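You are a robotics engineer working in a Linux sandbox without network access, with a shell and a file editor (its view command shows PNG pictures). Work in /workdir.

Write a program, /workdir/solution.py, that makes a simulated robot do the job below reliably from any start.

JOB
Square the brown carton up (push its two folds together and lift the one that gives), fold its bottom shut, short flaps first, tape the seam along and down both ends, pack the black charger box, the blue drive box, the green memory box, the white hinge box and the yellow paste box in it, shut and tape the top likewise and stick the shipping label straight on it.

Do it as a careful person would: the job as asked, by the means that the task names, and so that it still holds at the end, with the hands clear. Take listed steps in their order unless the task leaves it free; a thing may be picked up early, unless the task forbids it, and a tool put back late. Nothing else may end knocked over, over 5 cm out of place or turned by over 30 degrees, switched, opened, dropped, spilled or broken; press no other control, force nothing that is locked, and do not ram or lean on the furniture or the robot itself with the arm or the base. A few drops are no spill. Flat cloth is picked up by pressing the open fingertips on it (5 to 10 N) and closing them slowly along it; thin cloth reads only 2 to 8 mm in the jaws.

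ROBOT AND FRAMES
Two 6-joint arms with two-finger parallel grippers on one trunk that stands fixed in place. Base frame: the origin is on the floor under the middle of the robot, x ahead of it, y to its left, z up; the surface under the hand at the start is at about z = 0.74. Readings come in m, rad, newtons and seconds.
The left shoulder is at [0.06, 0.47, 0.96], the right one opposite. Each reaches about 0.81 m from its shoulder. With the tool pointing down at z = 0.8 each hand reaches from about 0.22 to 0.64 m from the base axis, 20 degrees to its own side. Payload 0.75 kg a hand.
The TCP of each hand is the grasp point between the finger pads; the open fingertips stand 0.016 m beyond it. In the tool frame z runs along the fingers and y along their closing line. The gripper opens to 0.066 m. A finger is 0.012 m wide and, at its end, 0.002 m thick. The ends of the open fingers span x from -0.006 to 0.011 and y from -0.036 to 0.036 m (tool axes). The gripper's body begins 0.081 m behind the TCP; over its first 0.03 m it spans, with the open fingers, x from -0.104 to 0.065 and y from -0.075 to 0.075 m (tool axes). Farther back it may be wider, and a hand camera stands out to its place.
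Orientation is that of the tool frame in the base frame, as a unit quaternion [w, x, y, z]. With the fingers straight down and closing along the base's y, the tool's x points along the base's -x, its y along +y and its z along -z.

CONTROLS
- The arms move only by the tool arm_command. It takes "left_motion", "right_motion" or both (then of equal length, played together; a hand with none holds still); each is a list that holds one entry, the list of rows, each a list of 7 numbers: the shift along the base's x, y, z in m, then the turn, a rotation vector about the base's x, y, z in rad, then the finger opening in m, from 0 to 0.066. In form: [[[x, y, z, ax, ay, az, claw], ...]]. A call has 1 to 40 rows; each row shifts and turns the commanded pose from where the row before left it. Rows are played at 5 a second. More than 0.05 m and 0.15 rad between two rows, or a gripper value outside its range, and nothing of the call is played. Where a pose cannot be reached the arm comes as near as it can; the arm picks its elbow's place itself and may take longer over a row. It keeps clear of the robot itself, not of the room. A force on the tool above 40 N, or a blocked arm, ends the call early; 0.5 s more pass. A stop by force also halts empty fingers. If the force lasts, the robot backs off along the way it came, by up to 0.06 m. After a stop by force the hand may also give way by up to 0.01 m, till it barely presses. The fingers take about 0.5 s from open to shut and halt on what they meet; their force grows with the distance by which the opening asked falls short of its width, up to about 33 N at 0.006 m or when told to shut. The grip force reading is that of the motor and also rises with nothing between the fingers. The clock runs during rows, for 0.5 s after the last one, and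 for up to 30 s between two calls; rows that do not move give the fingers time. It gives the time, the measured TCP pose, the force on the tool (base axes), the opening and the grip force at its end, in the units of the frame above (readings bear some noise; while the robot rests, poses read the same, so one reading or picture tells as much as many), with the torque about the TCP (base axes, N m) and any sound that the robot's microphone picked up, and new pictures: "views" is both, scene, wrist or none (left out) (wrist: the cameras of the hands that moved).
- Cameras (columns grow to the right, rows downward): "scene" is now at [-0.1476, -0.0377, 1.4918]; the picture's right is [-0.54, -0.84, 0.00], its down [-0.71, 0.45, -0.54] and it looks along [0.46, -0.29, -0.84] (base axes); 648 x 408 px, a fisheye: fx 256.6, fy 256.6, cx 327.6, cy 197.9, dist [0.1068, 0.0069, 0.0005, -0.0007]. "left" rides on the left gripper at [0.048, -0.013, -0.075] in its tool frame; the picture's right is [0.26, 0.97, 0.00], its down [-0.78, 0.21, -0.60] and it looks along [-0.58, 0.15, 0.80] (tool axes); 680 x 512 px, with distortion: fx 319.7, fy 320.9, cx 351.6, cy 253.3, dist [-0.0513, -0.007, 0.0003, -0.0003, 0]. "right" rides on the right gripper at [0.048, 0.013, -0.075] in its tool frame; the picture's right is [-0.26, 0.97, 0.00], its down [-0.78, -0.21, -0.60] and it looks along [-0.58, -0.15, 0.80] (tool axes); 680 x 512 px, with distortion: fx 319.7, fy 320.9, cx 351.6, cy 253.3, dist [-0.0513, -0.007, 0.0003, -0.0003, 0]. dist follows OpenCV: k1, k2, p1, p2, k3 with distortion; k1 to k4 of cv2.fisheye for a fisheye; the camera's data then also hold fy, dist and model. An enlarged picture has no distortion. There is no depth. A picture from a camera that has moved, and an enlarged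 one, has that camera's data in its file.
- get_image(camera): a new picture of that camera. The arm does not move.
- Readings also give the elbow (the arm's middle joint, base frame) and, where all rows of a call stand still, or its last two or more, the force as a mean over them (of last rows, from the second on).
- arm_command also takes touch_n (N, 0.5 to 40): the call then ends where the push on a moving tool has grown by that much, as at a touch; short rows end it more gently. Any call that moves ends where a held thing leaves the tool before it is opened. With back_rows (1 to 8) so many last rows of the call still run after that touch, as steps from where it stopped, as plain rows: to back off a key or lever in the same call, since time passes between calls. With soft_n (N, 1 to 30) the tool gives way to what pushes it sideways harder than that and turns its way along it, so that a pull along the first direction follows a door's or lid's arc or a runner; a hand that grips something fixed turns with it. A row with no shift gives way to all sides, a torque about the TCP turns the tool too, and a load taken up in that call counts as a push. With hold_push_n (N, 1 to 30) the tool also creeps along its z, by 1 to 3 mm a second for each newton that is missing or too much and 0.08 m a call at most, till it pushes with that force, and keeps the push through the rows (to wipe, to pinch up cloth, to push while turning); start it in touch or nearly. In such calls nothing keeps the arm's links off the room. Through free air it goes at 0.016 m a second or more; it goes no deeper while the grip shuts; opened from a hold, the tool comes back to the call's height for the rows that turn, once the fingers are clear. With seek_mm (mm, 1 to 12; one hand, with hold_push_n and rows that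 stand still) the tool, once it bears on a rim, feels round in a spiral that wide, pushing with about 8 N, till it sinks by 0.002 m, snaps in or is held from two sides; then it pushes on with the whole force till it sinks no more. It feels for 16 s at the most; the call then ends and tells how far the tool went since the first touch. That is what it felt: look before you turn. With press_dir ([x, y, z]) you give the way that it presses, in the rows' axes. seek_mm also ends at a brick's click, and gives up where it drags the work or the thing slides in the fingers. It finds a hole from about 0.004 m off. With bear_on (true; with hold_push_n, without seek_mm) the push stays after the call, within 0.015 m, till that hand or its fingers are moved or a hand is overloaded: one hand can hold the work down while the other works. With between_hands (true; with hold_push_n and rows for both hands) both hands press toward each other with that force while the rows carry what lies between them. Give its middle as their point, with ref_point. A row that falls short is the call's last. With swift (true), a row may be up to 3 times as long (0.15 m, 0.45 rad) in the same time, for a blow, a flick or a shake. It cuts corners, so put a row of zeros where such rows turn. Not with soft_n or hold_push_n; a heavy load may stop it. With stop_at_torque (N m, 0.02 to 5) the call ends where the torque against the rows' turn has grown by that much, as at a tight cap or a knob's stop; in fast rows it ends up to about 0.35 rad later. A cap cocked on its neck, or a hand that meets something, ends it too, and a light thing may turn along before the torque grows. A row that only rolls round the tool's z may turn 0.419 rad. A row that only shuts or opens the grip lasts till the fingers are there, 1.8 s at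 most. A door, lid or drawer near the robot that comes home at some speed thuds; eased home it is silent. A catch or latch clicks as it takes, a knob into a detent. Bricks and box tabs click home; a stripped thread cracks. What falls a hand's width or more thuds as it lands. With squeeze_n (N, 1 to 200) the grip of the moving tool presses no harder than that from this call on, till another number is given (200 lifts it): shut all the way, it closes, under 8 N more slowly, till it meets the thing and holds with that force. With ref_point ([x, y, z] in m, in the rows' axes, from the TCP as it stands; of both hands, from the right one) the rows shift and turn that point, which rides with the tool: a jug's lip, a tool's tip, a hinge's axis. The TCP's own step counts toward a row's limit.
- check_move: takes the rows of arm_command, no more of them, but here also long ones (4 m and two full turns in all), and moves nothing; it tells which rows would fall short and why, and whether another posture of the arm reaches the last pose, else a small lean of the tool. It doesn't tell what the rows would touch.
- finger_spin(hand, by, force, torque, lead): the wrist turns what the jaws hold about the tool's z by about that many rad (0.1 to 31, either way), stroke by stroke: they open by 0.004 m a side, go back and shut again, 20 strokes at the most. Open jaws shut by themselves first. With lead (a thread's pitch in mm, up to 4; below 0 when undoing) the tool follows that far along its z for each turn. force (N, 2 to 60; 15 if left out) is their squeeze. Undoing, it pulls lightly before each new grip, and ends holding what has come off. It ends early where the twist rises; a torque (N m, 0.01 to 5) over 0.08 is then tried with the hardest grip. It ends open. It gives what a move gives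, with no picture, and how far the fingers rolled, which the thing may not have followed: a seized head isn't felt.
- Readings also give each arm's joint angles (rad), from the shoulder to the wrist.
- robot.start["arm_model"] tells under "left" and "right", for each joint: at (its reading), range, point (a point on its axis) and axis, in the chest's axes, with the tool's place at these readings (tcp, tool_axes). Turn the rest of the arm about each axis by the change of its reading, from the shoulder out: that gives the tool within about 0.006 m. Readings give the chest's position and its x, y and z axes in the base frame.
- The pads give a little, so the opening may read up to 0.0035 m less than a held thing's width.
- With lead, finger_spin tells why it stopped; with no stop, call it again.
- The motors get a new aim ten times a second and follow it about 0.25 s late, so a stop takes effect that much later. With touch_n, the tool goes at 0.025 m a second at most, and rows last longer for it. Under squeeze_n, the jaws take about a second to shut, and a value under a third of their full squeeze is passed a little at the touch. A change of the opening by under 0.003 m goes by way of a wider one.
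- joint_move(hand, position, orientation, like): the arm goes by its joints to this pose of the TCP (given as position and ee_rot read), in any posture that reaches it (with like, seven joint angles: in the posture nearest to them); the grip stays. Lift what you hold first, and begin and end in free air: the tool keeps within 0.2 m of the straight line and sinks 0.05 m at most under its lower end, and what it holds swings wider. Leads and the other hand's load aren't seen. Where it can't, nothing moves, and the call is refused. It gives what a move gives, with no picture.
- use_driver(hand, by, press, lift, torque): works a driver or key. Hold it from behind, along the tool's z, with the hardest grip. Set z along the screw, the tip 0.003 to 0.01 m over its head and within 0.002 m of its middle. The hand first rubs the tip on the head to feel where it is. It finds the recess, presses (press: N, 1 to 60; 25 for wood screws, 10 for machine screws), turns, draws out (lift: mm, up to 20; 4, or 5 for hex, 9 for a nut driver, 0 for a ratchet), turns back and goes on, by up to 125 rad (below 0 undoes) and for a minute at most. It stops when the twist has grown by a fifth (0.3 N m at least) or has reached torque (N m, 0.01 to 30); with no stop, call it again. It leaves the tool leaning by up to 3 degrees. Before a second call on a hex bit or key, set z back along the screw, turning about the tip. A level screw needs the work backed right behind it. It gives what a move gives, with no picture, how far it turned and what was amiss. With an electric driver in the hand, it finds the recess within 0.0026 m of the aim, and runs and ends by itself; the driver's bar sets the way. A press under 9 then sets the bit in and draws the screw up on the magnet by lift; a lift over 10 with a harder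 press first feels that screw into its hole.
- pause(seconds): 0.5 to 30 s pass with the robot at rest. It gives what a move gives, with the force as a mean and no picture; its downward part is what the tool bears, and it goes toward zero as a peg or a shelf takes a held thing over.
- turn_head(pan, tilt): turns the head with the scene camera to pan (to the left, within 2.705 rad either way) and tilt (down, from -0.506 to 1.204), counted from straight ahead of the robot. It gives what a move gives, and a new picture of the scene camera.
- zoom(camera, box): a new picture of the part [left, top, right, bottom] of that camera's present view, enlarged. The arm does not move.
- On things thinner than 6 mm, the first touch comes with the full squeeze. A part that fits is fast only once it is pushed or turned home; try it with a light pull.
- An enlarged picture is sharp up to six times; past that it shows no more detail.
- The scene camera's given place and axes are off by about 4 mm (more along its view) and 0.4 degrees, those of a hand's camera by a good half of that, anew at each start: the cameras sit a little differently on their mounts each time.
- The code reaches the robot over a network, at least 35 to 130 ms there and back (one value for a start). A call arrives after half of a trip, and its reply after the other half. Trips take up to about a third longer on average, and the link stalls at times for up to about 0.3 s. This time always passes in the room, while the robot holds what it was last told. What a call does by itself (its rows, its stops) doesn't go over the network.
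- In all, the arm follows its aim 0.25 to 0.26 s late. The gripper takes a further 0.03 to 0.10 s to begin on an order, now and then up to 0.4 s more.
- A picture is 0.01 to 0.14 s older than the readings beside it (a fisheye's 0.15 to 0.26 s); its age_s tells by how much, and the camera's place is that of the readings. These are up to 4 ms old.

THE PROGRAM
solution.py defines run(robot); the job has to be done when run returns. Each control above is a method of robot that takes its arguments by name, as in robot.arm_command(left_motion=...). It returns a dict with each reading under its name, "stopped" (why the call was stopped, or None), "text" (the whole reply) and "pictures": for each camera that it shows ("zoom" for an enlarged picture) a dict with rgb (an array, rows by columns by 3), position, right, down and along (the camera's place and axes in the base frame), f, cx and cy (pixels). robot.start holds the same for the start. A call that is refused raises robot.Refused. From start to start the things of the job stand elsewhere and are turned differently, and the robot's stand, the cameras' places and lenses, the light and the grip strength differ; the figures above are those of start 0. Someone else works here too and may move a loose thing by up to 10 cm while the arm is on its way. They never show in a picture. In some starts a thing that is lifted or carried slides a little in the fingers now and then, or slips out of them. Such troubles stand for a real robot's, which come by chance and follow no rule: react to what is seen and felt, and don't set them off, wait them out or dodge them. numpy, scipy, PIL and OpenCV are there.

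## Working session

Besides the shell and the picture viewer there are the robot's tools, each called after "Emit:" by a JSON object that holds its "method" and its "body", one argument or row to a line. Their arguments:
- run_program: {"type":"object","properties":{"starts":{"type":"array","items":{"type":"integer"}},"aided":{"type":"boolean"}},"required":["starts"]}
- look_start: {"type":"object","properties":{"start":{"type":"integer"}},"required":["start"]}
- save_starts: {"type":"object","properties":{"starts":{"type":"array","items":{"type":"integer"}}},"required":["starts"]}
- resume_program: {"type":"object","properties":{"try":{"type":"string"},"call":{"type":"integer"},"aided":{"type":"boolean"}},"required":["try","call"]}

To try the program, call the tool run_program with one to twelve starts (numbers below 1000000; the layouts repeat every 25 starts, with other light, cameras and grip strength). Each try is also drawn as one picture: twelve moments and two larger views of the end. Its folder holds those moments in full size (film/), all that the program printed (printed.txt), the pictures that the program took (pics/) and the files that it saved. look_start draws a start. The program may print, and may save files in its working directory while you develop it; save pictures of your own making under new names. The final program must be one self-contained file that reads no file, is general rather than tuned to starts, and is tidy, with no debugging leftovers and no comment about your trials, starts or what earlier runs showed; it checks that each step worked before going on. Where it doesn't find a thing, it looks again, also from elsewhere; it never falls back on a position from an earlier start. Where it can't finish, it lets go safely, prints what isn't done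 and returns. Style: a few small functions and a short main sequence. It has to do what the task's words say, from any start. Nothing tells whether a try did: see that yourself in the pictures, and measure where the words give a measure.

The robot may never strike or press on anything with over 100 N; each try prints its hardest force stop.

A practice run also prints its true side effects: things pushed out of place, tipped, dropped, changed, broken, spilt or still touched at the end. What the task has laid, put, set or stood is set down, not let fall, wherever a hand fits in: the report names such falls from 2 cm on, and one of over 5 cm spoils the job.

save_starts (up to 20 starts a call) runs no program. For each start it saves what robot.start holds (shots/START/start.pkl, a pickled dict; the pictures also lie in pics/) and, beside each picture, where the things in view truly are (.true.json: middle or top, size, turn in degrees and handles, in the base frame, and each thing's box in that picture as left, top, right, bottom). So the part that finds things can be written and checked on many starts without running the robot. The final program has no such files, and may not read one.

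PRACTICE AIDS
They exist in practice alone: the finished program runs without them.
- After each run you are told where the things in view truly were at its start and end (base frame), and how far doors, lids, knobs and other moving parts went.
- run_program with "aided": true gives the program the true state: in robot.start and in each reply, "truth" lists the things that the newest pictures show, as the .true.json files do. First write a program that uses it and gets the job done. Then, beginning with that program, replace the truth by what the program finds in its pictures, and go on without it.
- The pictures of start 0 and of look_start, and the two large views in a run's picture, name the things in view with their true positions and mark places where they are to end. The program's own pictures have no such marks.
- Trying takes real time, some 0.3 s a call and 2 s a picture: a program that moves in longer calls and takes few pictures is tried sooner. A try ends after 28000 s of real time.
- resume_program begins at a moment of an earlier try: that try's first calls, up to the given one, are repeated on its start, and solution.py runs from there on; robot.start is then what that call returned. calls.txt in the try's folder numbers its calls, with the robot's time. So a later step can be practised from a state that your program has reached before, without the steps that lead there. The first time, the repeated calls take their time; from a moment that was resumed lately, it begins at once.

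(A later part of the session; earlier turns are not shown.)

```bash
cd /workdir; cat src/00*.py src/10_geometry.py src/20_robot.py
```

```text
import collections
import itertools

import cv2
import numpy as np
from scipy import ndimage, optimize, sparse, spatial
from scipy.spatial.transform import Rotation

cv2.setNumThreads(1)

DEG = np.pi / 180
X, Y, Z = np.eye(3)
TABLE = 0.74
OPEN = 0.066
TIP = 0.016
HANDS = ("left", "right")


class Failed(Exception):
    """A step could not be done."""


# ---------------------------------------------------------------- geometry

def unit(v):
    v = np.asarray(v, float)
    return v / np.linalg.norm(v, axis=-1, keepdims=True)


def turn(vector):
    """Rotation matrix of a rotation vector."""
    return cv2.Rodrigues(np.asarray(vector, float))[0]


def turn_vector(matrix):
    return Rotation.from_matrix(matrix).as_rotvec()


def pose(position=(0, 0, 0), rotation=np.eye(3)):
    result = np.eye(4)
    result[:3, :3], result[:3, 3] = rotation, position
    return result


def inverse(frame):
    return pose(-frame[:3, :3].T @ frame[:3, 3], frame[:3, :3].T)


def place(frame, points):
    """Points given in a frame, in that frame's parent."""
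    return np.asarray(points, float) @ frame[:3, :3].T + frame[:3, 3]


def shifted(frame, shift):
    return pose(frame[:3, 3] + shift, frame[:3, :3])


def turned(frame, vector, about):
    rotation = turn(vector)
    return pose(about + rotation @ (frame[:3, 3] - about), rotation @ frame[:3, :3])


def gap(a, b):
    """Shift and turn that lead from pose a to pose b."""
    return np.r_[b[:3, 3] - a[:3, 3], turn_vector(b[:3, :3] @ a[:3, :3].T)]


def nudged(frame, step):
    return pose(frame[:3, 3] + step[:3], turn(step[3:]) @ frame[:3, :3])


def aim(along, closing):
    """Tool axes with the fingers along one direction, closing as nearly as can be along another."""
    z = unit(along)
    x = unit(np.cross(closing, z))
    return np.c_[x, np.cross(z, x), z]


def heading(angle):
    return np.array([np.cos(angle), np.sin(angle), 0.0])


def bearing(v):
    return np.arctan2(v[1], v[0])


def wrap(angle, period=2 * np.pi):
    return (angle + period / 2) % period - period / 2


def lattice(low, high, counts):
    """Points that fill a box evenly."""
    return np.array(list(itertools.product(*map(np.linspace, low, high, counts))))


def block(centre, half):
    """Corners of a box."""
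    return lattice(np.subtract(centre, half), np.add(centre, half), (2, 2, 2))


class Solid:
    """A box with its frame at its middle."""

    def __init__(self, frame, half):
        self.frame, self.half = frame, np.array(half, float)

    @property
    def middle(self):
        return self.frame[:3, 3]

    @property
    def corners(self):
        return place(self.frame, block(0, self.half))

    def distance(self, points):
        beyond = np.abs(place(inverse(self.frame), points)) - self.half
        return np.linalg.norm(np.maximum(beyond, 0), axis=-1) + np.minimum(beyond.max(-1), 0)


class View:
    """A picture with its lens and its camera's pose."""

    def __init__(self, picture):
        self.rgb = np.ascontiguousarray(picture["rgb"])
        self.model = picture.get("model")
        self.dist = np.array(picture["dist"], float) if self.model else np.zeros(5)
        self.focal = np.array([picture["f"], picture.get("fy", picture["f"])], float)
        self.centre = np.array([picture["cx"], picture["cy"]], float)
        axes = Rotation.from_matrix(np.c_[picture["right"], picture["down"], picture["along"]])
        self.told = pose(picture["position"], axes.as_matrix())
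        self.pose = self.told

    @property
    def eye(self):
        return self.pose[:3, 3]

    def pixels(self, points):
        local = place(inverse(self.pose), points)
        flat = local[..., :2] / np.maximum(local[..., 2:], 1e-3)
        r2, k = (flat ** 2).sum(-1, keepdims=True) + 1e-12, self.dist
        if self.model == "fisheye":
            a = np.arctan(np.sqrt(r2))
            flat = flat * a * (1 + k[0] * a ** 2 + k[1] * a ** 4 + k[2] * a ** 6 + k[3] * a ** 8) / np.sqrt(r2)
        else:
            r2 = np.minimum(r2, 3.0)
            flat = flat * (1 + k[0] * r2 + k[1] * r2 ** 2)
        return flat * self.focal + self.centre

    def slopes(self, pixels):
        """Undistorted picture coordinates at unit depth."""
        flat = ((np.asarray(pixels, float) - self.centre) / self.focal).reshape(-1, 1, 2)
        undo = cv2.fisheye.undistortPoints if self.model == "fisheye" else cv2.undistortPoints
        return undo(flat, np.eye(3), self.dist).reshape(np.shape(pixels))

    def rays(self, pixels):
        flat = self.slopes(pixels)
        return unit(np.concatenate([flat, np.ones_like(flat[..., :1])], -1) @ self.pose[:3, :3].T)

    def at_height(self, pixels, height):
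        rays = self.rays(pixels)
        return self.eye + rays * (height - self.eye[2]) / rays[..., 2:]

    def shows(self, points, margin=2):
        pixels = self.pixels(points)
        inside = (pixels > margin) & (pixels < np.array(self.rgb.shape[1::-1]) - 1 - margin)
        return inside.all(-1) & (place(inverse(self.pose), points)[..., 2] > 0.02)

    def sample(self, points, image=None):
        """The picture's values at a two-dimensional array of points."""
        pixels = self.pixels(points).astype(np.float32)
        return cv2.remap(self.rgb if image is None else image, pixels, None, cv2.INTER_LINEAR)


# ---------------------------------------------------------------- arms and cameras

JOINTS = [0, 1, 3, 4, 5, 6]
UPPER_ARM, FOREARM, HAND = np.array([0.0595, 0, 0.3]), 0.3, 0.2
LINK_MASSES = (0.8, 0.6, 0.9)
# Spread of an arm's errors: joint offsets, sag of shoulder and elbow, then the camera's seat.
ARM_ERRORS = np.r_[np.array([1.5, 1.5, 1.5, 3, 3, 3, 0.2, 0.2, 1.0]) * DEG, [0.0025] * 3, [0.25 * DEG] * 3]
HEAD_ERRORS = np.r_[0.003, 0.003, 0.005, [0.35 * DEG] * 3]
# How far a joint gives per N m, and how far friction holds it back, idle and per N m.
GIVE = np.array([14.5, 3.0, 2.7, 11.0, 8.0, 25.0]) / 1000
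DRAG = np.array([[4.2, 2.0, 5.8, 1.8, 1.2, 4.5], [0.0, 1.5, 0.6, 0.0, 0.0, 0.0]]) / 1000
# Points on the gripper's rail, its two cameras, its motor and one finger, in the tool frame.
GRIPPER = np.vstack([lattice([-0.03, -0.075, -0.11], [0.03, 0.075, -0.081], (3, 7, 2)),
                     lattice([0.03, -0.03, -0.10], [0.065, 0.03, -0.062], (2, 3, 2)),
                     lattice([-0.104, -0.025, -0.135], [-0.05, 0.025, -0.081], (3, 2, 2)),
                     lattice([-0.03, -0.035, -0.19], [0.03, 0.035, -0.135], (2, 2, 3))])
FINGER = np.vstack([lattice([-w, 0, z], [w, t, z], (2, 2, 1)) for w, t, z in
                    ((0.006, 0.002, TIP), (0.011, 0.006, 0), (0.018, 0.011, -0.02), (0.025, 0.018, -0.05))])

Aim = collections.namedtuple("Aim", "pose opening push", defaults=(None, None, None))


class Arm:
    """One arm's kinematics, its calibration and what it was last told."""

    def __init__(self, name, start):
        model = start["arm_model"][name]
        self.name = name
        self.side = 1 if name == "left" else -1
        self.limits = np.array(model["range"])[JOINTS].T
        self.shoulder = np.array(model["point"][1]) + start["chest position"]
        self.errors = np.zeros(len(ARM_ERRORS))
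        self.read(start)
        self.opening, self.push, self.load, self.carried = OPEN, np.zeros(3), (0.0, np.zeros(3)), np.zeros((0, 3))
        self.command, self.goal, self.plan, self.trend = self.reading, self.pose, self.joints, np.zeros(6)

    def read(self, reply):
        w, x, y, z = reply[self.name + "_ee_rot"]
        self.reading = pose(reply[self.name + "_position"], Rotation.from_quat([x, y, z, w]).as_matrix())
        self.joints = self.solve(self.reading, np.array(reply[self.name + "_joint angles"])[JOINTS])[0]
        self.width = reply[self.name + "_width"]
        self.force = np.array(reply[self.name + "_force"])

    def chain(self, joints):
        """Tool pose, and each joint's point and axis, at these angles."""
        roll = -self.side * Z
        rotation, point, points, axes = np.eye(3), self.shoulder, [], []
        for axis, angle, link in zip((roll, Y, Y, roll, Y, roll), joints, (0 * Z, UPPER_ARM, FOREARM * Z, 0 * Z, 0 * Z, HAND * Z)):
            points.append(point)
            axes.append(rotation @ axis)
            rotation = rotation @ turn(axis * angle)
            point = point + rotation @ link
        return pose(point, rotation), np.array(points), np.array(axes)

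    def solve(self, target, near):
        """The joint angles for a tool pose that are nearest to the given ones, and how much reach is to spare."""
        wrist = place(target, -HAND * Z) - self.shoulder
        upper, offset = np.linalg.norm(UPPER_ARM), np.arctan2(UPPER_ARM[0], UPPER_ARM[2])
        spare = upper + FOREARM - np.linalg.norm(wrist)
        bend = np.arccos(np.clip((wrist @ wrist - upper ** 2 - FOREARM ** 2) / (2 * upper * FOREARM), -1, 1))
        lean = np.arctan2(np.hypot(*wrist[:2]), wrist[2]) - np.arctan2(FOREARM * np.sin(bend), upper + FOREARM * np.cos(bend))
        rest = (turn(Z * bearing(wrist)) @ turn(Y * (lean + bend))).T @ target[:3, :3]
        joints = np.array([-self.side * bearing(wrist), lean - offset, bend + offset, -self.side * bearing(rest[:, 2]),
                           np.arccos(np.clip(rest[2, 2], -1, 1)), -self.side * np.arctan2(rest[2, 1], -rest[2, 0])])
        steps = wrap(np.array([joints, flipped(joints)]) - near)
        return near + steps[np.argmin(np.linalg.norm(steps, axis=1))], spare

    def weight(self, joints):
        """The torque of the arm's own weight on each joint."""
        tool, points, axes = self.chain(joints)
        centres = [points[1:3].mean(0), points[2:4].mean(0), place(tool, -0.11 * Z)]
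        return sum(-9.81 * mass * (axes[:, 0] * (centre - points)[:, 1] - axes[:, 1] * (centre - points)[:, 0])
                   * (np.arange(6) <= last) for mass, centre, last in zip(LINK_MASSES, centres, (1, 2, 5)))

    def twist(self, joints, errors):
        """How far each joint truly stands from its reading."""
        weight = self.weight(joints)
        return errors[:6] + [0, errors[6] * (weight[1] - 6) + errors[8] * joints[1], errors[7] * (weight[2] - 3), 0, 0, 0]

    def true_pose(self, joints, errors=None):
        return self.chain(joints + self.twist(joints, self.errors if errors is None else errors))[0]

    @property
    def pose(self):
        return self.true_pose(self.joints)

    def camera_pose(self, view, errors):
        return self.true_pose(view.joints, errors) @ view.seat @ pose(errors[9:12], turn(errors[12:]))

    def posture(self, target, near):
        """The joint readings with which the tool truly is at the target, and how much reach is to spare."""
        actual, spare = self.solve(target, near + self.errors[:6])
        return actual - self.twist(actual - self.errors[:6], self.errors), spare

    def route(self, poses):
        """The posture in which to begin a run through these poses, and the run's least margin in rad."""
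        first, runs = wrap(self.posture(poses[0], self.plan)[0]), []
        for begin in (first, wrap(flipped(first))):
            joints, margin = begin, 0.3
            for target in poses:
                before, (joints, spare) = joints, self.posture(target, joints)
                margin = min(margin, 15 * spare - 0.1, 0.9 - np.abs(joints - before).max(),
                             (joints - self.limits[0]).min(), (self.limits[1] - joints).min())
            runs.append((margin - 0.01 * np.abs(begin - self.plan).max(), begin))
        return max(runs, key=lambda run: run[0])[::-1]

    def hand_points(self, opening):
        finger = FINGER + opening / 2 * Y
        return np.vstack([GRIPPER, finger, finger * [1, -1, 1], self.carried])

    def outline(self, joints):
        """Points on the hand and along the links, and the radius about each."""
        tool, points, _ = self.chain(joints + self.errors[:6])
        links = np.vstack([np.linspace(points[1], points[2], 6)[2:], np.linspace(points[2], points[3], 7)[1:]])
        hand = place(tool, self.hand_points(self.opening))
        return np.vstack([links, hand]), np.r_[np.full(len(links), 0.04), np.zeros(len(hand))]

    def row(self, aim):
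        """The next row toward an aim, allowing for calibration, sag, friction and the wanted push."""
        joints, _ = self.posture(aim.pose, self.plan)
        self.trend = np.clip(self.trend + (joints - self.plan) / 0.002, -1, 1)
        tool, points, axes = self.chain(joints)
        torque = self.weight(joints)
        for force, point in ((-self.load[0] * Z, self.load[1]), (-aim.push, TIP * Z)):
            torque += (axes * np.cross(place(tool, point) - points, force)).sum(1)
        lead = self.trend * (DRAG[0] + DRAG[1] * np.abs(torque)) - GIVE * torque
        step = gap(self.command, self.chain(joints + lead)[0])
        step /= max(1, np.linalg.norm(step[:3]) / 0.049, np.linalg.norm(step[3:]) / 0.148)
        self.command, self.plan = nudged(self.command, step), joints
        self.goal, self.opening, self.push = aim
        return np.r_[step, np.clip(aim.opening, 0, OPEN)].tolist()


def flipped(joints):
    """The other posture of the wrist that gives the same tool pose."""
    return joints * [1, 1, 1, 1, -1, 1] + [0, 0, 0, np.pi, 0, np.pi]


class Rig:
    """The robot, moved and read in true coordinates, and the solids that it knows of."""

    def __init__(self, robot):
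        self.robot = robot
        self.left, self.right = (Arm(name, robot.start) for name in HANDS)
        self.arms = (self.left, self.right)
        self.head_errors = np.zeros(6)
        self.reply = robot.start
        self.world = {"table": Solid(pose([0.6, 0, TABLE - 0.05]), [0.5, 1.5, 0.05]),
                      "trunk": Solid(pose([-0.1, 0, 0.6]), [0.275, 0.65, 0.24]),
                      "mast": Solid(pose([-0.25, 0, 1.2]), [0.12, 0.12, 0.5])}

    def call(self, control, **arguments):
        self.reply = getattr(self.robot, control)(**arguments)
        if "left_position" in self.reply:
            for arm in self.arms:
                arm.read(self.reply)
        return self.reply

    def move(self, paths, speed=0.2, spin=0.6, rest=1, **options):
        """Play {arm: [pose or Aim, ...]} together; tell why it fell short, if it did."""
        tracks = {arm: [Aim(arm.goal, arm.opening, arm.push)] for arm in paths}
        for stage in zip(*paths.values()):
            ends = [end if isinstance(end, Aim) else Aim(end) for end in stage]
            begins = [track[-1] for track in tracks.values()]
            ends = [Aim(*(old if new is None else new for old, new in zip(*pair))) for pair in zip(begins, ends)]
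            gaps = [gap(begin.pose, end.pose) for begin, end in zip(begins, ends)]
            seconds = max(max(np.linalg.norm(g[:3]) / speed, np.linalg.norm(g[3:]) / spin,
                              np.linalg.norm(end.push - begin.push) / 15) for g, begin, end in zip(gaps, begins, ends))
            count = max(1, int(np.ceil(5 * seconds - 0.05)))
            for track, begin, end, g in zip(tracks.values(), begins, ends, gaps):
                track += [Aim(nudged(begin.pose, g * s), *(a + (b - a) * s for a, b in zip(begin[1:], end[1:])))
                          for s in np.arange(1, count + 1) / count]
        tracks = {arm: track[1:] + track[-1:] * rest for arm, track in tracks.items()}
        total = len(next(iter(tracks.values())))
        for part in np.array_split(np.arange(total), -(-total // 40)):
            motions = {arm.name + "_motion": [[arm.row(track[k]) for k in part]] for arm, track in tracks.items()}
            reply = self.call("arm_command", **motions, **options)
            if reply["stopped"] or "out of reach" in reply["text"]:
                for arm in paths:
                    self.sync(arm)
                return reply["stopped"] or "out of reach"
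        return None

    def sync(self, arm):
        """Tell the arm to stay where it is, so that the robot's commanded pose is the one kept here."""
        arm.command, arm.plan, arm.trend = arm.reading, arm.joints, np.zeros(6)
        arm.row(Aim(arm.pose, arm.opening, np.zeros(3)))
        x, y, z, w = Rotation.from_matrix(arm.command[:3, :3]).as_quat()
        self.call("joint_move", hand=arm.name, position=arm.command[:3, 3].tolist(), orientation=[w, x, y, z],
                  like=np.insert(arm.joints, 2, 0).tolist())

    def grip(self, arm, opening, **options):
        return self.move({arm: [Aim(opening=opening)]}, rest=2, **options)

    def room(self, points, ignore=()):
        """How far each point is from the nearest solid."""
        return np.min([solid.distance(points) for name, solid in self.world.items() if name not in ignore], axis=0)

    def clearance(self, arm, postures):
        """How far the arm keeps from all solids and from the other arm in each of these postures."""
        other = self.right if arm is self.left else self.left
        outlines = [arm.outline(joints) for joints in postures]
        points, radii = np.array([outline[0] for outline in outlines]), outlines[0][1]
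        apart = spatial.cKDTree(other.outline(other.plan)[0]).query(points)[0] - 0.04
        return (np.minimum(self.room(points), apart) - radii).min(1)

    def find_way(self, arm, goal):
        """Postures that lead to the goal clear of everything, by way of one or two others if need be."""
        chance, best = np.random.default_rng(0), (-np.inf, None)
        wanted = min(0.025, *self.clearance(arm, [arm.plan, goal]) - 0.003)
        for trial in range(300):
            shares = np.sort(chance.random(0 if trial == 0 else 1 + trial % 2))
            spread = min(1, 0.15 + trial / 100) * np.array([0.5, 0.4, 0.4, 0.6, 0.5, 0.5])
            stops = [np.clip(arm.plan + (goal - arm.plan) * share + spread * (chance.normal(size=6) - Y[[0, 1, 0, 0, 0, 0]]),
                             arm.limits[0] + 0.1, arm.limits[1] - 0.1) for share in shares]
            if stops and self.clearance(arm, stops).min() < 0.03:
                continue
            way = np.vstack([np.linspace(a, b, 2 + int(np.abs(b - a).max() / 0.08))[1:]
                             for a, b in zip([arm.plan] + stops, stops + [goal])])
            best = max(best, (self.clearance(arm, way).min(), way), key=lambda entry: entry[0])
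            if best[0] >= wanted:
                break
        note("way", arm.name, trial, best[0], wanted, goal)
        if best[0] < wanted - 0.015:
            raise Failed(f"the {arm.name} arm finds no clear way")
        return best[1]

    def travel(self, arm, goal, opening=None):
        """Bring the arm through free air to a posture."""
        way = [Aim(arm.true_pose(joints), opening) for joints in self.find_way(arm, goal)]
        trouble = self.move({arm: thinned(way, arm.goal)}, speed=0.24, spin=0.72)
        if trouble:
            raise Failed(f"the {arm.name} arm was held up on its way: {trouble}")

    def approach(self, arm, poses, opening=None):
        """Go to the first of these poses in a posture from which all of them can be reached."""
        joints, margin = arm.route(poses)
        note("route", arm.name, margin)
        if margin < 0:
            raise Failed(f"the {arm.name} arm cannot reach its work")
        self.travel(arm, joints, opening)

    def look(self, arm):
        """A picture of a hand's camera, at its true pose."""
        view = View(self.call("get_image", camera=arm.name)["pictures"][arm.name])
        view.arm, view.joints, view.seat = arm, arm.joints, inverse(arm.reading) @ view.told
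        view.pose = arm.camera_pose(view, arm.errors)
        return view

    def turn_head(self, pan, tilt):
        self.overview = View(self.call("turn_head", pan=pan, tilt=tilt)["pictures"]["scene"])
        return self.overview

    def survey(self, points):
        """An enlarged picture of the head's camera that holds these points, at its true pose."""
        pixels = self.overview.pixels(points).reshape(-1, 2)
        middle, half = (pixels.max(0) + pixels.min(0)) / 2, np.ptp(pixels, axis=0).max() / 2
        size = np.array(self.overview.rgb.shape[1::-1])
        box = np.r_[np.maximum(middle - half, 0), np.minimum(middle + half, size)]
        view = View(self.call("zoom", camera="scene", box=[int(v) for v in box])["pictures"]["zoom"])
        view.arm = None
        view.pose = view.told @ pose(self.head_errors[:3], turn(self.head_errors[3:]))
        return view


def thinned(aims, begin):
    """Those of a path's aims that lie about a row apart."""
    kept = []
    for aim, following in zip(aims, aims[1:]):
        step = gap(kept[-1].pose if kept else begin, following.pose)
        if np.linalg.norm(step[:3]) > 0.048 or np.linalg.norm(step[3:]) > 0.144:
            kept.append(aim)
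    return kept + aims[-1:]cat: 'src/00*.py': No such file or directory
```

```bash
cd /workdir; cat src/30_calibrate.py dev/harness.py dev/e.py dev/build.py dev/last.sh dev/dv.py
```

```text
# ---------------------------------------------------------------- calibration

PARKED = np.array([-0.1, -0.35, 1.75, 0.0, 1.55, -0.1])
LOOKOUTS = np.array([[0.94, -0.2, 1.97, -0.29, 0.85, 0.66], [0.89, -0.19, 2.4, -1.22, 0.74, 0.26],
                     [1.12, 0.06, 1.59, -0.66, 1.46, -0.99], [0.84, 0.7, 0.89, -0.47, 1.7, 0.22],
                     [0.9, 0.3, 1.4, 0.1, 1.0, 1.4], [0.53, -0.06, 2.3, 1.15, 0.55, -0.34],
                     [-0.25, -0.06, 2.25, 0.99, 1.17, -1.14], [-0.45, -0.54, 2.31, 0.84, 1.6, -0.82]])


def joint_path(arm, joints, steps=8):
    """Poses that lead the arm straight through its joint space to these angles."""
    return [arm.true_pose(q) for q in np.linspace(arm.plan, joints, steps + 1)[1:]]


def park(rig, *arms):
    for arm in arms:
        rig.travel(arm, PARKED)


def find_tracks(views):
    """Marks seen in several pictures: rows of (mark, picture), their slopes, and the marks' rough places."""
    sift, found = cv2.SIFT_create(nfeatures=900, contrastThreshold=0.02), []
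    for view in views:
        grey = cv2.cvtColor(view.rgb, cv2.COLOR_RGB2GRAY)
        keys, codes = sift.detectAndCompute(grey, None)
        pixels = np.array([key.pt for key in keys]) - 0.25
        found.append((view.slopes(pixels), view.rays(pixels), np.sqrt(codes / codes.sum(1, keepdims=True))))
    first = np.cumsum([0] + [len(f[0]) for f in found])
    links = []
    for i, j in itertools.combinations(range(len(views)), 2):
        if not (views[i].arm or views[j].arm):
            continue
        distance = 2 - 2 * found[i][2] @ found[j][2].T
        nearest = np.partition(distance, 1, axis=1)
        a = np.flatnonzero(nearest[:, 0] < 0.55 * nearest[:, 1])
        b = distance[a].argmin(1)
        normal = unit(np.cross(found[i][1][a], views[j].eye - views[i].eye))
        likely = np.abs((normal * found[j][1][b]).sum(1)) < 0.2
        likely &= np.linalg.norm(found[i][0][a] - found[j][0][b], axis=1) > 0.01
        a, b = a[likely], b[likely]
        if len(a) >= 12:
            _, good = cv2.findEssentialMat(found[i][0][a], found[j][0][b], np.eye(3), cv2.RANSAC, 0.99, 0.003, 300)
            if good is not None and good.sum() >= 10:
                links += list(np.c_[a + first[i], b + first[j]][good.ravel() > 0])
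    graph = sparse.coo_matrix((np.ones(len(links)), np.transpose(links)), shape=(first[-1],) * 2)
    groups = sparse.csgraph.connected_components(graph, directed=False)[1]
    owner = np.repeat(np.arange(len(views)), np.diff(first))
    slopes, rays = (np.vstack([f[k] for f in found]) for k in (0, 1))
    eyes = np.array([view.eye for view in views])
    rows, marks = [], []
    for group in np.flatnonzero(np.bincount(groups) >= 3):
        keys = np.flatnonzero(groups == group)
        across = np.eye(3) - rays[keys, :, None] * rays[keys, None, :]
        mark = np.linalg.lstsq(across.sum(0), np.einsum("nij,nj->i", across, eyes[owner[keys]]), rcond=None)[0]
        if len(set(owner[keys])) == len(keys) and 0.15 < mark[0] < 1 and 0.65 < mark[2] < 1.1:
            rows += [(len(marks), owner[key], key) for key in keys]
            marks.append(mark)
    rows = np.array(rows)
    return rows[:, :2], slopes[rows[:, 2]], np.array(marks)


def camera_poses(rig, views, errors):
    left, right, head = np.split(errors, [len(ARM_ERRORS), 2 * len(ARM_ERRORS)])
    return np.array([v.arm.camera_pose(v, left if v.arm.side > 0 else right) if v.arm
                     else v.told @ pose(head[:3], turn(head[3:])) for v in views])


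def adjust_bundle(rig, views):
    """The errors of both arms and the head that make all pictures agree, and the share of marks that fit."""
    rows, slopes, marks = find_tracks(views)
    mark, owner = rows.T
    spread = np.r_[ARM_ERRORS, ARM_ERRORS, HEAD_ERRORS]
    focal = np.array([min(view.focal[0], 600) for view in views])[owner, None]
    errors = np.zeros(len(spread))
    for count, tolerance in enumerate(np.r_[np.geomspace(30, 0.6, 10), [0.6] * 4]):
        cameras = camera_poses(rig, views, errors * spread)
        if count % 5 == 0:
            pull = np.array([[gap(a, b) / 0.01 for a, b in zip(cameras, camera_poses(rig, views, (errors + step) * spread))]
                             for step in 0.01 * np.eye(len(spread))]).transpose(1, 2, 0)
        offset, axes = marks[mark] - cameras[owner, :3, 3], cameras[owner, :3, :3]
        local = np.einsum("nij,ni->nj", axes, offset)
        miss = (local[:, :2] / local[:, 2:] - slopes) * focal
        weight = 1 / np.sqrt(1 + (miss ** 2).sum(1, keepdims=True) / tolerance ** 2)
        lens = np.concatenate([np.tile(np.eye(2), (len(mark), 1, 1)), -(local[:, :2] / local[:, 2:])[:, :, None]], 2)
        by_mark = lens @ axes.transpose(0, 2, 1) * (weight * focal / local[:, 2:])[:, :, None]
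        by_error = np.concatenate([-by_mark, np.cross(by_mark, offset[:, None])], 2) @ pull[owner]
        both = np.concatenate([by_mark, by_error, (miss * weight)[:, :, None]], 2)
        sums = np.zeros((len(marks), 3, both.shape[2]))
        np.add.at(sums, mark, by_mark.transpose(0, 2, 1) @ both)
        solved = np.linalg.solve(sums[:, :, :3] + 10 * np.eye(3), sums[:, :, 3:])
        flat = both[:, :, 3:].reshape(2 * len(mark), -1)
        system = flat.T @ flat - np.einsum("nij,nik->jk", sums[:, :, 3:], solved)
        step = -np.linalg.solve(system[:-1, :-1] + np.eye(len(spread)), system[:-1, -1] + errors)
        errors += step
        marks -= solved[:, :, -1] + solved[:, :, :-1] @ step
    fits = np.linalg.norm(miss, axis=1) < 1.5
    note("bundle", len(marks), np.bincount(owner[fits], minlength=len(views)), np.median(np.linalg.norm(miss, axis=1)), errors,
         np.sqrt(np.diag(np.linalg.inv(system[:-1, :-1] + np.eye(len(spread))))))
    return errors * spread, fits.mean()


def calibrate(rig):
    """Learn how far the arms and the head truly stand from their readings."""
    rig.move({arm: [shifted(arm.goal, max(0, 1.0 - arm.goal[2, 3]) * Z)] for arm in rig.arms})
    for arm in rig.arms:
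        rig.sync(arm)
    views = []
    for left, right in zip(LOOKOUTS[::-1], LOOKOUTS):
        rig.move({rig.left: joint_path(rig.left, left), rig.right: joint_path(rig.right, right)},
                 speed=0.24, spin=0.7, rest=3)
        views += [rig.look(arm) for arm in rig.arms]
    rig.move({arm: joint_path(arm, PARKED) for arm in rig.arms}, speed=0.24, spin=0.7)
    rig.turn_head(-0.1, 0.85)
    views += [rig.survey(block([x, y, 0.8], [0.1, 0.15, 0.06])) for x, y in
              ((0.7, -0.25), (0.7, 0.05), (0.65, 0.4), (0.45, 0.3), (0.48, 0.05))]
    keep("calibration", views)
    errors, share = adjust_bundle(rig, views)
    if share < 0.6:
        raise Failed("the cameras' pictures do not agree")
    rig.left.errors, rig.right.errors, rig.head_errors = np.split(errors, [len(ARM_ERRORS), 2 * len(ARM_ERRORS)])
    for arm in rig.arms:
        arm.goal = arm.true_pose(arm.plan)
# ======== development harness ========
import re, pickle, os, sys, time, traceback
np.set_printoptions(precision=3, suppress=True, linewidth=200)
_LOG = None
_RIG = None
def note(*a):
    global _LOG
    if _LOG is None: _LOG = open('log.txt', 'a')
    print('[%s]' % (getattr(_RIG, 'calls', '-')), *[round(x, 4) if isinstance(x, float) else x for x in a], file=_LOG, flush=True)
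def keep(name, what):
    pickle.dump(freeze(what), open('%03d_%s.pkl' % (getattr(_RIG, 'calls', 0), name), 'wb'))
def freeze(o):
    import io
    class P(pickle.Pickler):
        def reducer_override(self, x):
            if isinstance(x, type) and x.__module__ == Rig.__module__: return (eval, ('__import__("builtins")._CLS[%r]' % x.__name__,))
            return NotImplemented
    b = io.BytesIO(); P(b).dump(o); return b.getvalue()
def thaw(path):
    import builtins
    builtins._CLS = globals()
    return pickle.loads(pickle.load(open(path, 'rb')))
_call = Rig.call
def _traced(self, control, **k):
    global _RIG
    _RIG = self
    r = _call(self, control, **k)
    self.calls = getattr(self, 'calls', 0) + 1
    if control in ('arm_command', 'pause', 'joint_move'):
        s = ''
        with open('raw.pkl','ab') as f: pickle.dump([(self.calls,a.name,a.command,a.reading,a.joints,a.force,r[a.name+'_wrist_torque'],r['stopped'],list(k)) for a in self.arms],f)
        for a in self.arms:
            if control != 'arm_command' or a.name + '_motion' in k:
                g = gap(a.goal, a.pose)
                s += ' %s p%s e%s r%.1f F%s w%.1f %s' % (a.name[0].upper(), np.round(a.pose[:3, 3], 3), np.round(g[:3] * 1000).astype(int), np.linalg.norm(g[3:]) / DEG, np.round(a.force).astype(int), a.width * 1000, np.round(a.joints, 1) if control!='arm_command' or len(k[a.name+'_motion'][0])>14 else '')
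        note('t%.0f' % r['t'], s, {x: y for x, y in k.items() if 'motion' not in x and control!='joint_move'} or '', *[l.replace('the force on the tool changed by as much as was asked','touch').replace('; the commanded pose now lies on the row\'s line, as far along as the tool got','')[:200] for l in r['text'].split('\n') if not re.match(r'(t:|left_|right_|chest|head|left joints|right joints|stops so far)',l)])
    if r.get('truth'): self.truth = {**getattr(self, 'truth', {}), **{t['name']: t for t in r['truth']}}; self.fresh = {t['name']: t for t in r['truth']}
    return r
Rig.call = _traced
def checkpoint(rig, name=''):
    robot, reply = rig.robot, rig.reply
    rig.robot = rig.reply = None
    pickle.dump(freeze(rig), open('ck_%d.pkl' % rig.calls, 'wb'))
    rig.robot, rig.reply = robot, reply
    note('CHECKPOINT', name, rig.calls)
    if name: print('ck', name, rig.calls)
def restore(robot, run=None, call=None):
    """state of the earlier try whose readings match the resumed start"""
    global _RIG
    import glob
    rig = thaw('/workdir/runs/%s/ck_%d.pkl' % (run, call))
    rig.robot, rig.reply = robot, robot.start
    _RIG = rig
    return rig
def angles(rig):
    return {''.join(w[0] for w in k[13:].split()): int(t['now']) for k, t in getattr(rig, 'fresh', {}).items() if 'now' in t}
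def snap(rig, name, points=None, arm=None):
    v = rig.look(arm) if arm else rig.survey(points)
    cv2.imwrite('s%03d_%s.png' % (rig.calls, name), v.rgb[:, :, ::-1])
    c = getattr(rig, 'fresh', {}).get('brown carton')
    note('snap', name, c and (c['centre'], c['yaw'], c['tilt'], c['size']), angles(rig))
    keep(name, v)
    return v

def tip(p,ax): return pose(np.array(p)-TIP*ax[:,2],ax)
def pad(p,ax,side,opening=OPEN):
    """TCP pose that puts the pad's tip of the finger on the tool's side*y at p"""
    return pose(np.array(p)-TIP*ax[:,2]-side*opening/2*ax[:,1],ax)

def seat(arm):
    s=-arm.side
    return pose([0.048,0.013*s,-0.075],Rotation.from_matrix(np.c_[[-0.26*s,0.97,0],[-0.78,-0.21*s,-0.6],[-0.58,-0.15*s,0.8]]).as_matrix())
def viewpose(arm,target,dist,axes):
    """TCP pose with these axes whose camera has the target in the picture's middle-top"""
    c=seat(arm); d=unit(c[:3,2]-0.15*c[:3,1])
    return pose(np.array(target)-axes@(c[:3,3]+dist*d),axes)
def wz(rig,arm,name,pts,v=None):
    v=v or rig.look(arm); u=v.pixels(np.array(pts)).reshape(-1,2); m=(u.max(0)+u.min(0))/2; h=np.ptp(u,axis=0).max()/2
    z=View(rig.call('zoom',camera=arm.name,box=[int(max(0,m[0]-h)),int(max(0,m[1]-h)),int(min(680,m[0]+h)),int(min(512,m[1]+h))])['pictures']['zoom'])
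    z.pose=v.pose@inverse(v.told)@z.told
    cv2.imwrite('s%03d_%s.png'%(rig.calls,name),z.rgb[:,:,::-1]); keep(name,z); return z

def gunpose(roller,h,a):
    """frame at the roller's middle; surface below; tool heading h"""
    d=np.cross(Z,h); x=-Z*np.cos(a*DEG)+d*np.sin(a*DEG)
    return pose(roller,np.c_[x,np.cross(-h,x),-h])
def gunlines():
    """outlines in the roller's frame"""
    t=np.linspace(0,2*np.pi,40); C=lambda x,y,r,z: np.c_[x+r*np.cos(t),y+r*np.sin(t),0*t+z]
    H=lambda z: np.array([[-.291,.025,z],[-.161,.025,z],[-.161,.047,z],[-.291,.047,z],[-.291,.025,z]])
    return [C(0,0,.0125,.024),C(0,0,.0125,-.024),C(-.104,.061,.055,.024),C(-.104,.061,.055,-.024),C(-.104,.061,.037,.024),H(.017),H(-.017),np.array([[-.011,.026,.025],[-.011,.026,-.025]])]

def gunsnap(rig,name,pts,arm=None):
    v=wz(rig,arm,name,pts) if arm else snap(rig,name,pts)
    g=rig.fresh.get('red tape gun'); note('gun',g and (g['centre'],g['yaw'],g['tilt'],g['handles']),[k for k in rig.fresh if 'tape' in k])
    return v
HALF=np.array([0.1235,0.0935,0.05])
def truebox(rig):
    """carton frame from truth: x to the left wall, z to the top, y to the back wall"""
    t=rig.truth; c=np.array(t['brown carton']['centre']); f=rig.fresh
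    for k in ('left wall','right wall','back wall'):
        if 'brown carton '+k in f: z=-unit(f['brown carton '+k]['axis']); break
    else: z=None
    for k,s in (('front bottom flap',1),('back bottom flap',-1),('front top flap',-1),('back top flap',1)):
        if 'brown carton '+k in f: x=s*unit(f['brown carton '+k]['axis']); break
    else: x=None
    y=unit(np.cross(z,x)); x=np.cross(y,z)
    w=[f['brown carton '+k]['now'] for k in ('left wall','right wall') if 'brown carton '+k in f]+[180-f['brown carton back wall']['now'] for k in [0] if 'brown carton back wall' in f]
    a=np.mean(w)*DEG
    B=pose(c+0.00175*y+0.09*(y*np.sin(a)-x*np.cos(a)),np.c_[x,y,z]); note('box',B[:3,3],x,z,a/DEG)
    return B,a
def clasp(arm,box,back,lean,spot,clear,shear=0):
    n=-arm.side*turn(Z*shear)@X; b=turn(Z*shear)@np.array(back,float)
    z=n*np.cos(lean)-b*np.sin(lean); x=-b*np.cos(lean)-n*np.sin(lean)
    p=arm.side*HALF[0]*X+turn(Z*shear)@np.array(spot,float)-n*clear
    return box@tip(p,np.c_[x,np.cross(z,x),z])

def trueworld(rig):
    for k,t in rig.truth.items():
        if k.endswith(' box') or k=='label feeder': rig.world[k]=Solid(pose(t['centre'],turn(Z*t['yaw']*DEG)),np.array(t['size'])/2)
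        if k=='red tape gun':
            G=pose(np.r_[t['centre'][:2],TABLE],turn(Z*t['yaw']*DEG)); rig.G=G
            rig.world['roll']=Solid(G@pose([0.05,0,0.03]),[0.1,0.065,0.03]); rig.world['handle']=Solid(G@pose([-0.087,-0.016,0.023]),[0.065,0.012,0.023])
def run(robot):
    rig=Rig(robot); calibrate(rig); snap(rig,'all',block([0.5,-0.25,0.78],[0.22,0.45,0.04])); checkpoint(rig,'cal')
#!/usr/bin/env python3
"""build.py [exp.py] : concatenates src (+ harness + experiment) into solution.py"""
import sys,glob
s=''.join(open(f).read() for f in sorted(glob.glob('/workdir/src/*.py')))
open('/workdir/dev/core.py','w').write(s)
if len(sys.argv)>1:
    s+='\n\n'+open('/workdir/dev/harness.py').read()+'\n\n'+open(sys.argv[1]).read()
compile(s,'solution.py','exec')
open('/workdir/solution.py','w').write(s)
#!/bin/bash
# last.sh [cols scale] : log and montage of snaps of the newest run
cd /workdir; d=$(ls -d runs/* | tail -1); echo $d
grep -v CHECKPOINT $d/log.txt | cut -c1-${W:-230} | tail -n ${N:-40}
ls $d/s[0-9]*.png >/dev/null 2>&1 && dev/mont.py tmp/a.png ${1:-3} ${2:-0.7} $d/s[0-9]*.png
"""offline helpers: from dv import *"""
import sys,glob,json,pickle,builtins,os,types
_src=open('/workdir/dev/core.py').read()+open('/workdir/dev/harness.py').read()
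exec(compile(_src,'core','exec'),globals())
def note(*a): print(*[round(x,4) if isinstance(x,float) else x for x in a])
def keep(*a): pass
def ld(pat):
    f=sorted(glob.glob('/workdir/runs/'+pat)); return thaw(f[-1])
def draw(v,pts,col=(255,0,255),im=None,closed=True):
    im=v.rgb.copy() if im is None else im
    cv2.polylines(im,[np.round(v.pixels(np.array(pts))*16).astype(np.int32)],closed,col,1,cv2.LINE_AA,4); return im
def save(name,im,sc=1): cv2.imwrite('/workdir/tmp/%s.png'%name,cv2.resize(im,None,fx=sc,fy=sc,interpolation=cv2.INTER_CUBIC if sc>=1 else cv2.INTER_AREA)[...,::-1] if im.ndim==3 else cv2.resize(im,None,fx=sc,fy=sc))
def tile(ims,cols):
    H=max(i.shape[0] for i in ims); W=max(i.shape[1] for i in ims); M=np.zeros((-(-len(ims)//cols)*H,cols*W,3),np.uint8)
    for k,i in enumerate(ims): M[k//cols*H:k//cols*H+i.shape[0],k%cols*W:k%cols*W+i.shape[1]]=i if i.ndim==3 else i[...,None]
    return M
def truth0(i):
    d={}
    for c in ['scene','left','right']:
        for t in json.load(open(f'/workdir/shots/{i%25}/pics/000_{c}.true.json'))['things']: d[t['name']]=t
    return d
def topface(t):
    return place(pose(t['centre'],turn(Z*t['yaw']*DEG)),np.array([[1,1,1],[1,-1,1],[-1,-1,1],[-1,1,1]])*np.array(t['size'])/2)
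def tri(obs):
    A=np.zeros((3,3)); b=np.zeros(3)
    for v,u in obs:
        r=v.rays(np.array(u,float)); M=np.eye(3)-np.outer(r,r); A+=M; b+=M@v.eye
    p=np.linalg.solve(A,b); return p,[float(np.round(np.linalg.norm(v.pixels(p)-u),1)) for v,u in obs]
def ortho(v,F,xr,yr,z,res=0.0005):
    xs=np.arange(*xr,res); ys=np.arange(yr[1],yr[0],-res)
    return v.sample(place(F,np.stack([*np.meshgrid(xs,ys),np.full((len(ys),len(xs)),z)],-1)))
```

Emit:
{"method": "run_program", "body": {
  "starts": [19,1],
  "aided": true
}}

```text
start 19: the program ran to its end; ended at 50 s after 35 calls; force stops 0; side effects: none; picture: runs/030_start19/film.png
truly, at the start (base frame, m): brown carton middle [0.46, -0.025, 0.742], turned -90.0 degrees; black charger box middle [0.313, 0.214, 0.758], turned -87.0 degrees; brown carton inside top [0.415, -0.025, 0.833], turned -90.0 degrees; blue drive box middle [0.425, 0.274, 0.751], turned 50.0 degrees; green memory box middle [0.642, 0.118, 0.749], turned -72.0 degrees; white hinge box middle [0.668, -0.095, 0.754], turned 164.0 degrees; yellow paste box middle [0.648, -0.287, 0.751], turned -82.0 degrees; shipping label middle [0.558, 0.25, 0.815], turned -90.0 degrees; brown carton back bottom flap middle [0.364, -0.205, 0.752], turned to 0.0 degrees (shut 90.0, open 0.0); label feeder middle [0.581, 0.25, 0.777], turned -90.0 degrees; brown carton back wall middle [0.46, -0.205, 0.752], turned to 178.0 degrees (shut 90.0, open 0.0); brown carton front bottom flap middle [0.364, -0.025, 0.742], turned to 0.0 degrees (shut 90.0, open 0.0); brown carton left bottom flap middle [0.368, 0.005, 0.749], turned to 0.0 degrees (shut 90.0, open 0.0); lithium cell middle [0.396, 0.393, 0.755], turned 90.0 degrees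; lithium cell middle [0.434, 0.393, 0.755], turned -90.0 degrees; brown carton left wall middle [0.46, 0.005, 0.749], turned to 2.0 degrees (shut 90.0, open 0.0)
truly, at the end (base frame, m): brown carton middle [0.46, -0.025, 0.742], turned -90.0 degrees; black charger box middle [0.313, 0.214, 0.758], turned -87.0 degrees; brown carton inside top [0.415, -0.025, 0.833], turned -90.0 degrees; blue drive box middle [0.425, 0.274, 0.751], turned 50.0 degrees; green memory box middle [0.642, 0.118, 0.749], turned -72.0 degrees; white hinge box middle [0.668, -0.095, 0.754], turned 164.0 degrees; yellow paste box middle [0.648, -0.287, 0.751], turned -82.0 degrees; shipping label middle [0.558, 0.25, 0.815], turned -90.0 degrees; lithium cell middle [0.396, 0.477, 0.755], turned -90.0 degrees; lithium cell middle [0.434, 0.477, 0.755], turned -90.0 degrees; red tape gun middle [0.454, -0.466, 0.769], turned 10.0 degrees; lithium cell middle [0.396, 0.393, 0.755], turned 90.0 degrees; lithium cell middle [0.472, 0.477, 0.755], turned 90.0 degrees; lithium cell middle [0.434, 0.393, 0.755], turned -90.0 degrees; lithium cell middle [0.51, 0.477, 0.755], turned 90.0 degrees; lithium cell middle [0.472, 0.393, 0.755], turned -90.0 degrees
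truly, parts that move: brown carton back bottom flap turns from 90 (shut) to 0 (open) degrees: 0 at the start, 0 to 0 on the way, 0 at the end; brown carton back wall turns from 90 (shut) to 0 (open) degrees: 178 at the start, 178 to 178 on the way, 178 at the end; brown carton front bottom flap turns from 90 (shut) to 0 (open) degrees: 0 at the start, 0 to 0 on the way, 0 at the end; brown carton left bottom flap turns from 90 (shut) to 0 (open) degrees: 0 at the start, 0 to 0 on the way, 0 at the end; brown carton left wall turns from 90 (shut) to 0 (open) degrees: 2 at the start, 2 to 2 on the way, 2 at the end; brown carton right bottom flap turns from 90 (shut) to 0 (open) degrees: -0 at the start, -0 to -0 on the way, -0 at the end; brown carton back top flap turns from 90 (shut) to 0 (open) degrees: 0 at the start, 0 to 0 on the way, 0 at the end; brown carton front top flap turns from 90 (shut) to 0 (open) degrees: 0 at the start, 0 to 0 on the way, 0 at the end
ck cal 35

start 1: the program ran to its end; ended at 51 s after 35 calls; force stops 0; side effects: none; picture: runs/030_start1/film.png
truly, at the start (base frame, m): brown carton middle [0.41, -0.275, 0.742], turned -90.0 degrees; black charger box middle [0.295, -0.01, 0.758], turned -87.0 degrees; brown carton inside top [0.365, -0.275, 0.833], turned -90.0 degrees; blue drive box middle [0.393, -0.063, 0.751], turned -180.0 degrees; green memory box middle [0.623, -0.124, 0.749], turned 20.0 degrees; white hinge box middle [0.637, -0.216, 0.754], turned -154.0 degrees; yellow paste box middle [0.665, -0.328, 0.751], turned 94.0 degrees; shipping label middle [0.508, 0.0, 0.815], turned -90.0 degrees; lithium cell middle [0.346, 0.143, 0.755], turned 90.0 degrees; lithium cell middle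 [0.384, 0.143, 0.755], turned -90.0 degrees; lithium cell middle [0.422, 0.143, 0.755], turned -90.0 degrees; brown carton left bottom flap middle [0.318, -0.245, 0.749], turned to 0.0 degrees (shut 90.0, open 0.0); label feeder middle [0.531, 0.0, 0.777], turned -90.0 degrees; lithium cell middle [0.46, 0.143, 0.755], turned -90.0 degrees; brown carton back wall middle [0.41, -0.455, 0.752], turned to 178.0 degrees (shut 90.0, open 0.0); lithium cell middle [0.346, 0.227, 0.755], turned -90.0 degrees
truly, at the end (base frame, m): brown carton middle [0.41, -0.275, 0.742], turned -90.0 degrees; black charger box middle [0.295, -0.01, 0.758], turned -87.0 degrees; brown carton inside top [0.365, -0.275, 0.833], turned -90.0 degrees; blue drive box middle [0.393, -0.063, 0.751], turned -180.0 degrees; green memory box middle [0.623, -0.124, 0.749], turned 20.0 degrees; white hinge box middle [0.637, -0.216, 0.754], turned -154.0 degrees; yellow paste box middle [0.665, -0.328, 0.751], turned 94.0 degrees; shipping label middle [0.508, 0.0, 0.815], turned -90.0 degrees; brown carton back bottom flap middle [0.314, -0.455, 0.752], turned to 0.0 degrees (shut 90.0, open 0.0); brown carton back wall middle [0.41, -0.455, 0.752], turned to 178.0 degrees (shut 90.0, open 0.0); brown carton right bottom flap middle [0.318, -0.485, 0.745], turned to -0.0 degrees (shut 90.0, open 0.0); grey pack shell middle [0.318, 0.44, 0.746], turned -90.0 degrees; brown carton back top flap middle [0.506, -0.455, 0.752], turned to 0.0 degrees (shut 90.0, open 0.0); red tape gun middle [0.404, -0.716, 0.769], turned 10.0 degrees; brown carton front bottom flap middle [0.314, -0.275, 0.742], turned to 0.0 degrees (shut 90.0, open 0.0)
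truly, parts that move: brown carton left bottom flap turns from 90 (shut) to 0 (open) degrees: 0 at the start, 0 to 0 on the way, 0 at the end; brown carton back wall turns from 90 (shut) to 0 (open) degrees: 178 at the start, 178 to 178 on the way, 178 at the end; brown carton back bottom flap turns from 90 (shut) to 0 (open) degrees: 0 at the start, 0 to 0 on the way, 0 at the end; brown carton back top flap turns from 90 (shut) to 0 (open) degrees: 0 at the start, 0 to 0 on the way, 0 at the end; brown carton left wall turns from 90 (shut) to 0 (open) degrees: 2 at the start, 2 to 2 on the way, 2 at the end; brown carton front bottom flap turns from 90 (shut) to 0 (open) degrees: 0 at the start, 0 to 0 on the way, 0 at the end; brown carton left top flap turns from 90 (shut) to 0 (open) degrees: 0 at the start, 0 to 0 on the way, 0 at the end; brown carton front top flap turns from 90 (shut) to 0 (open) degrees: 0 at the start, 0 to 0 on the way, 0 at the end
ck cal 35
```

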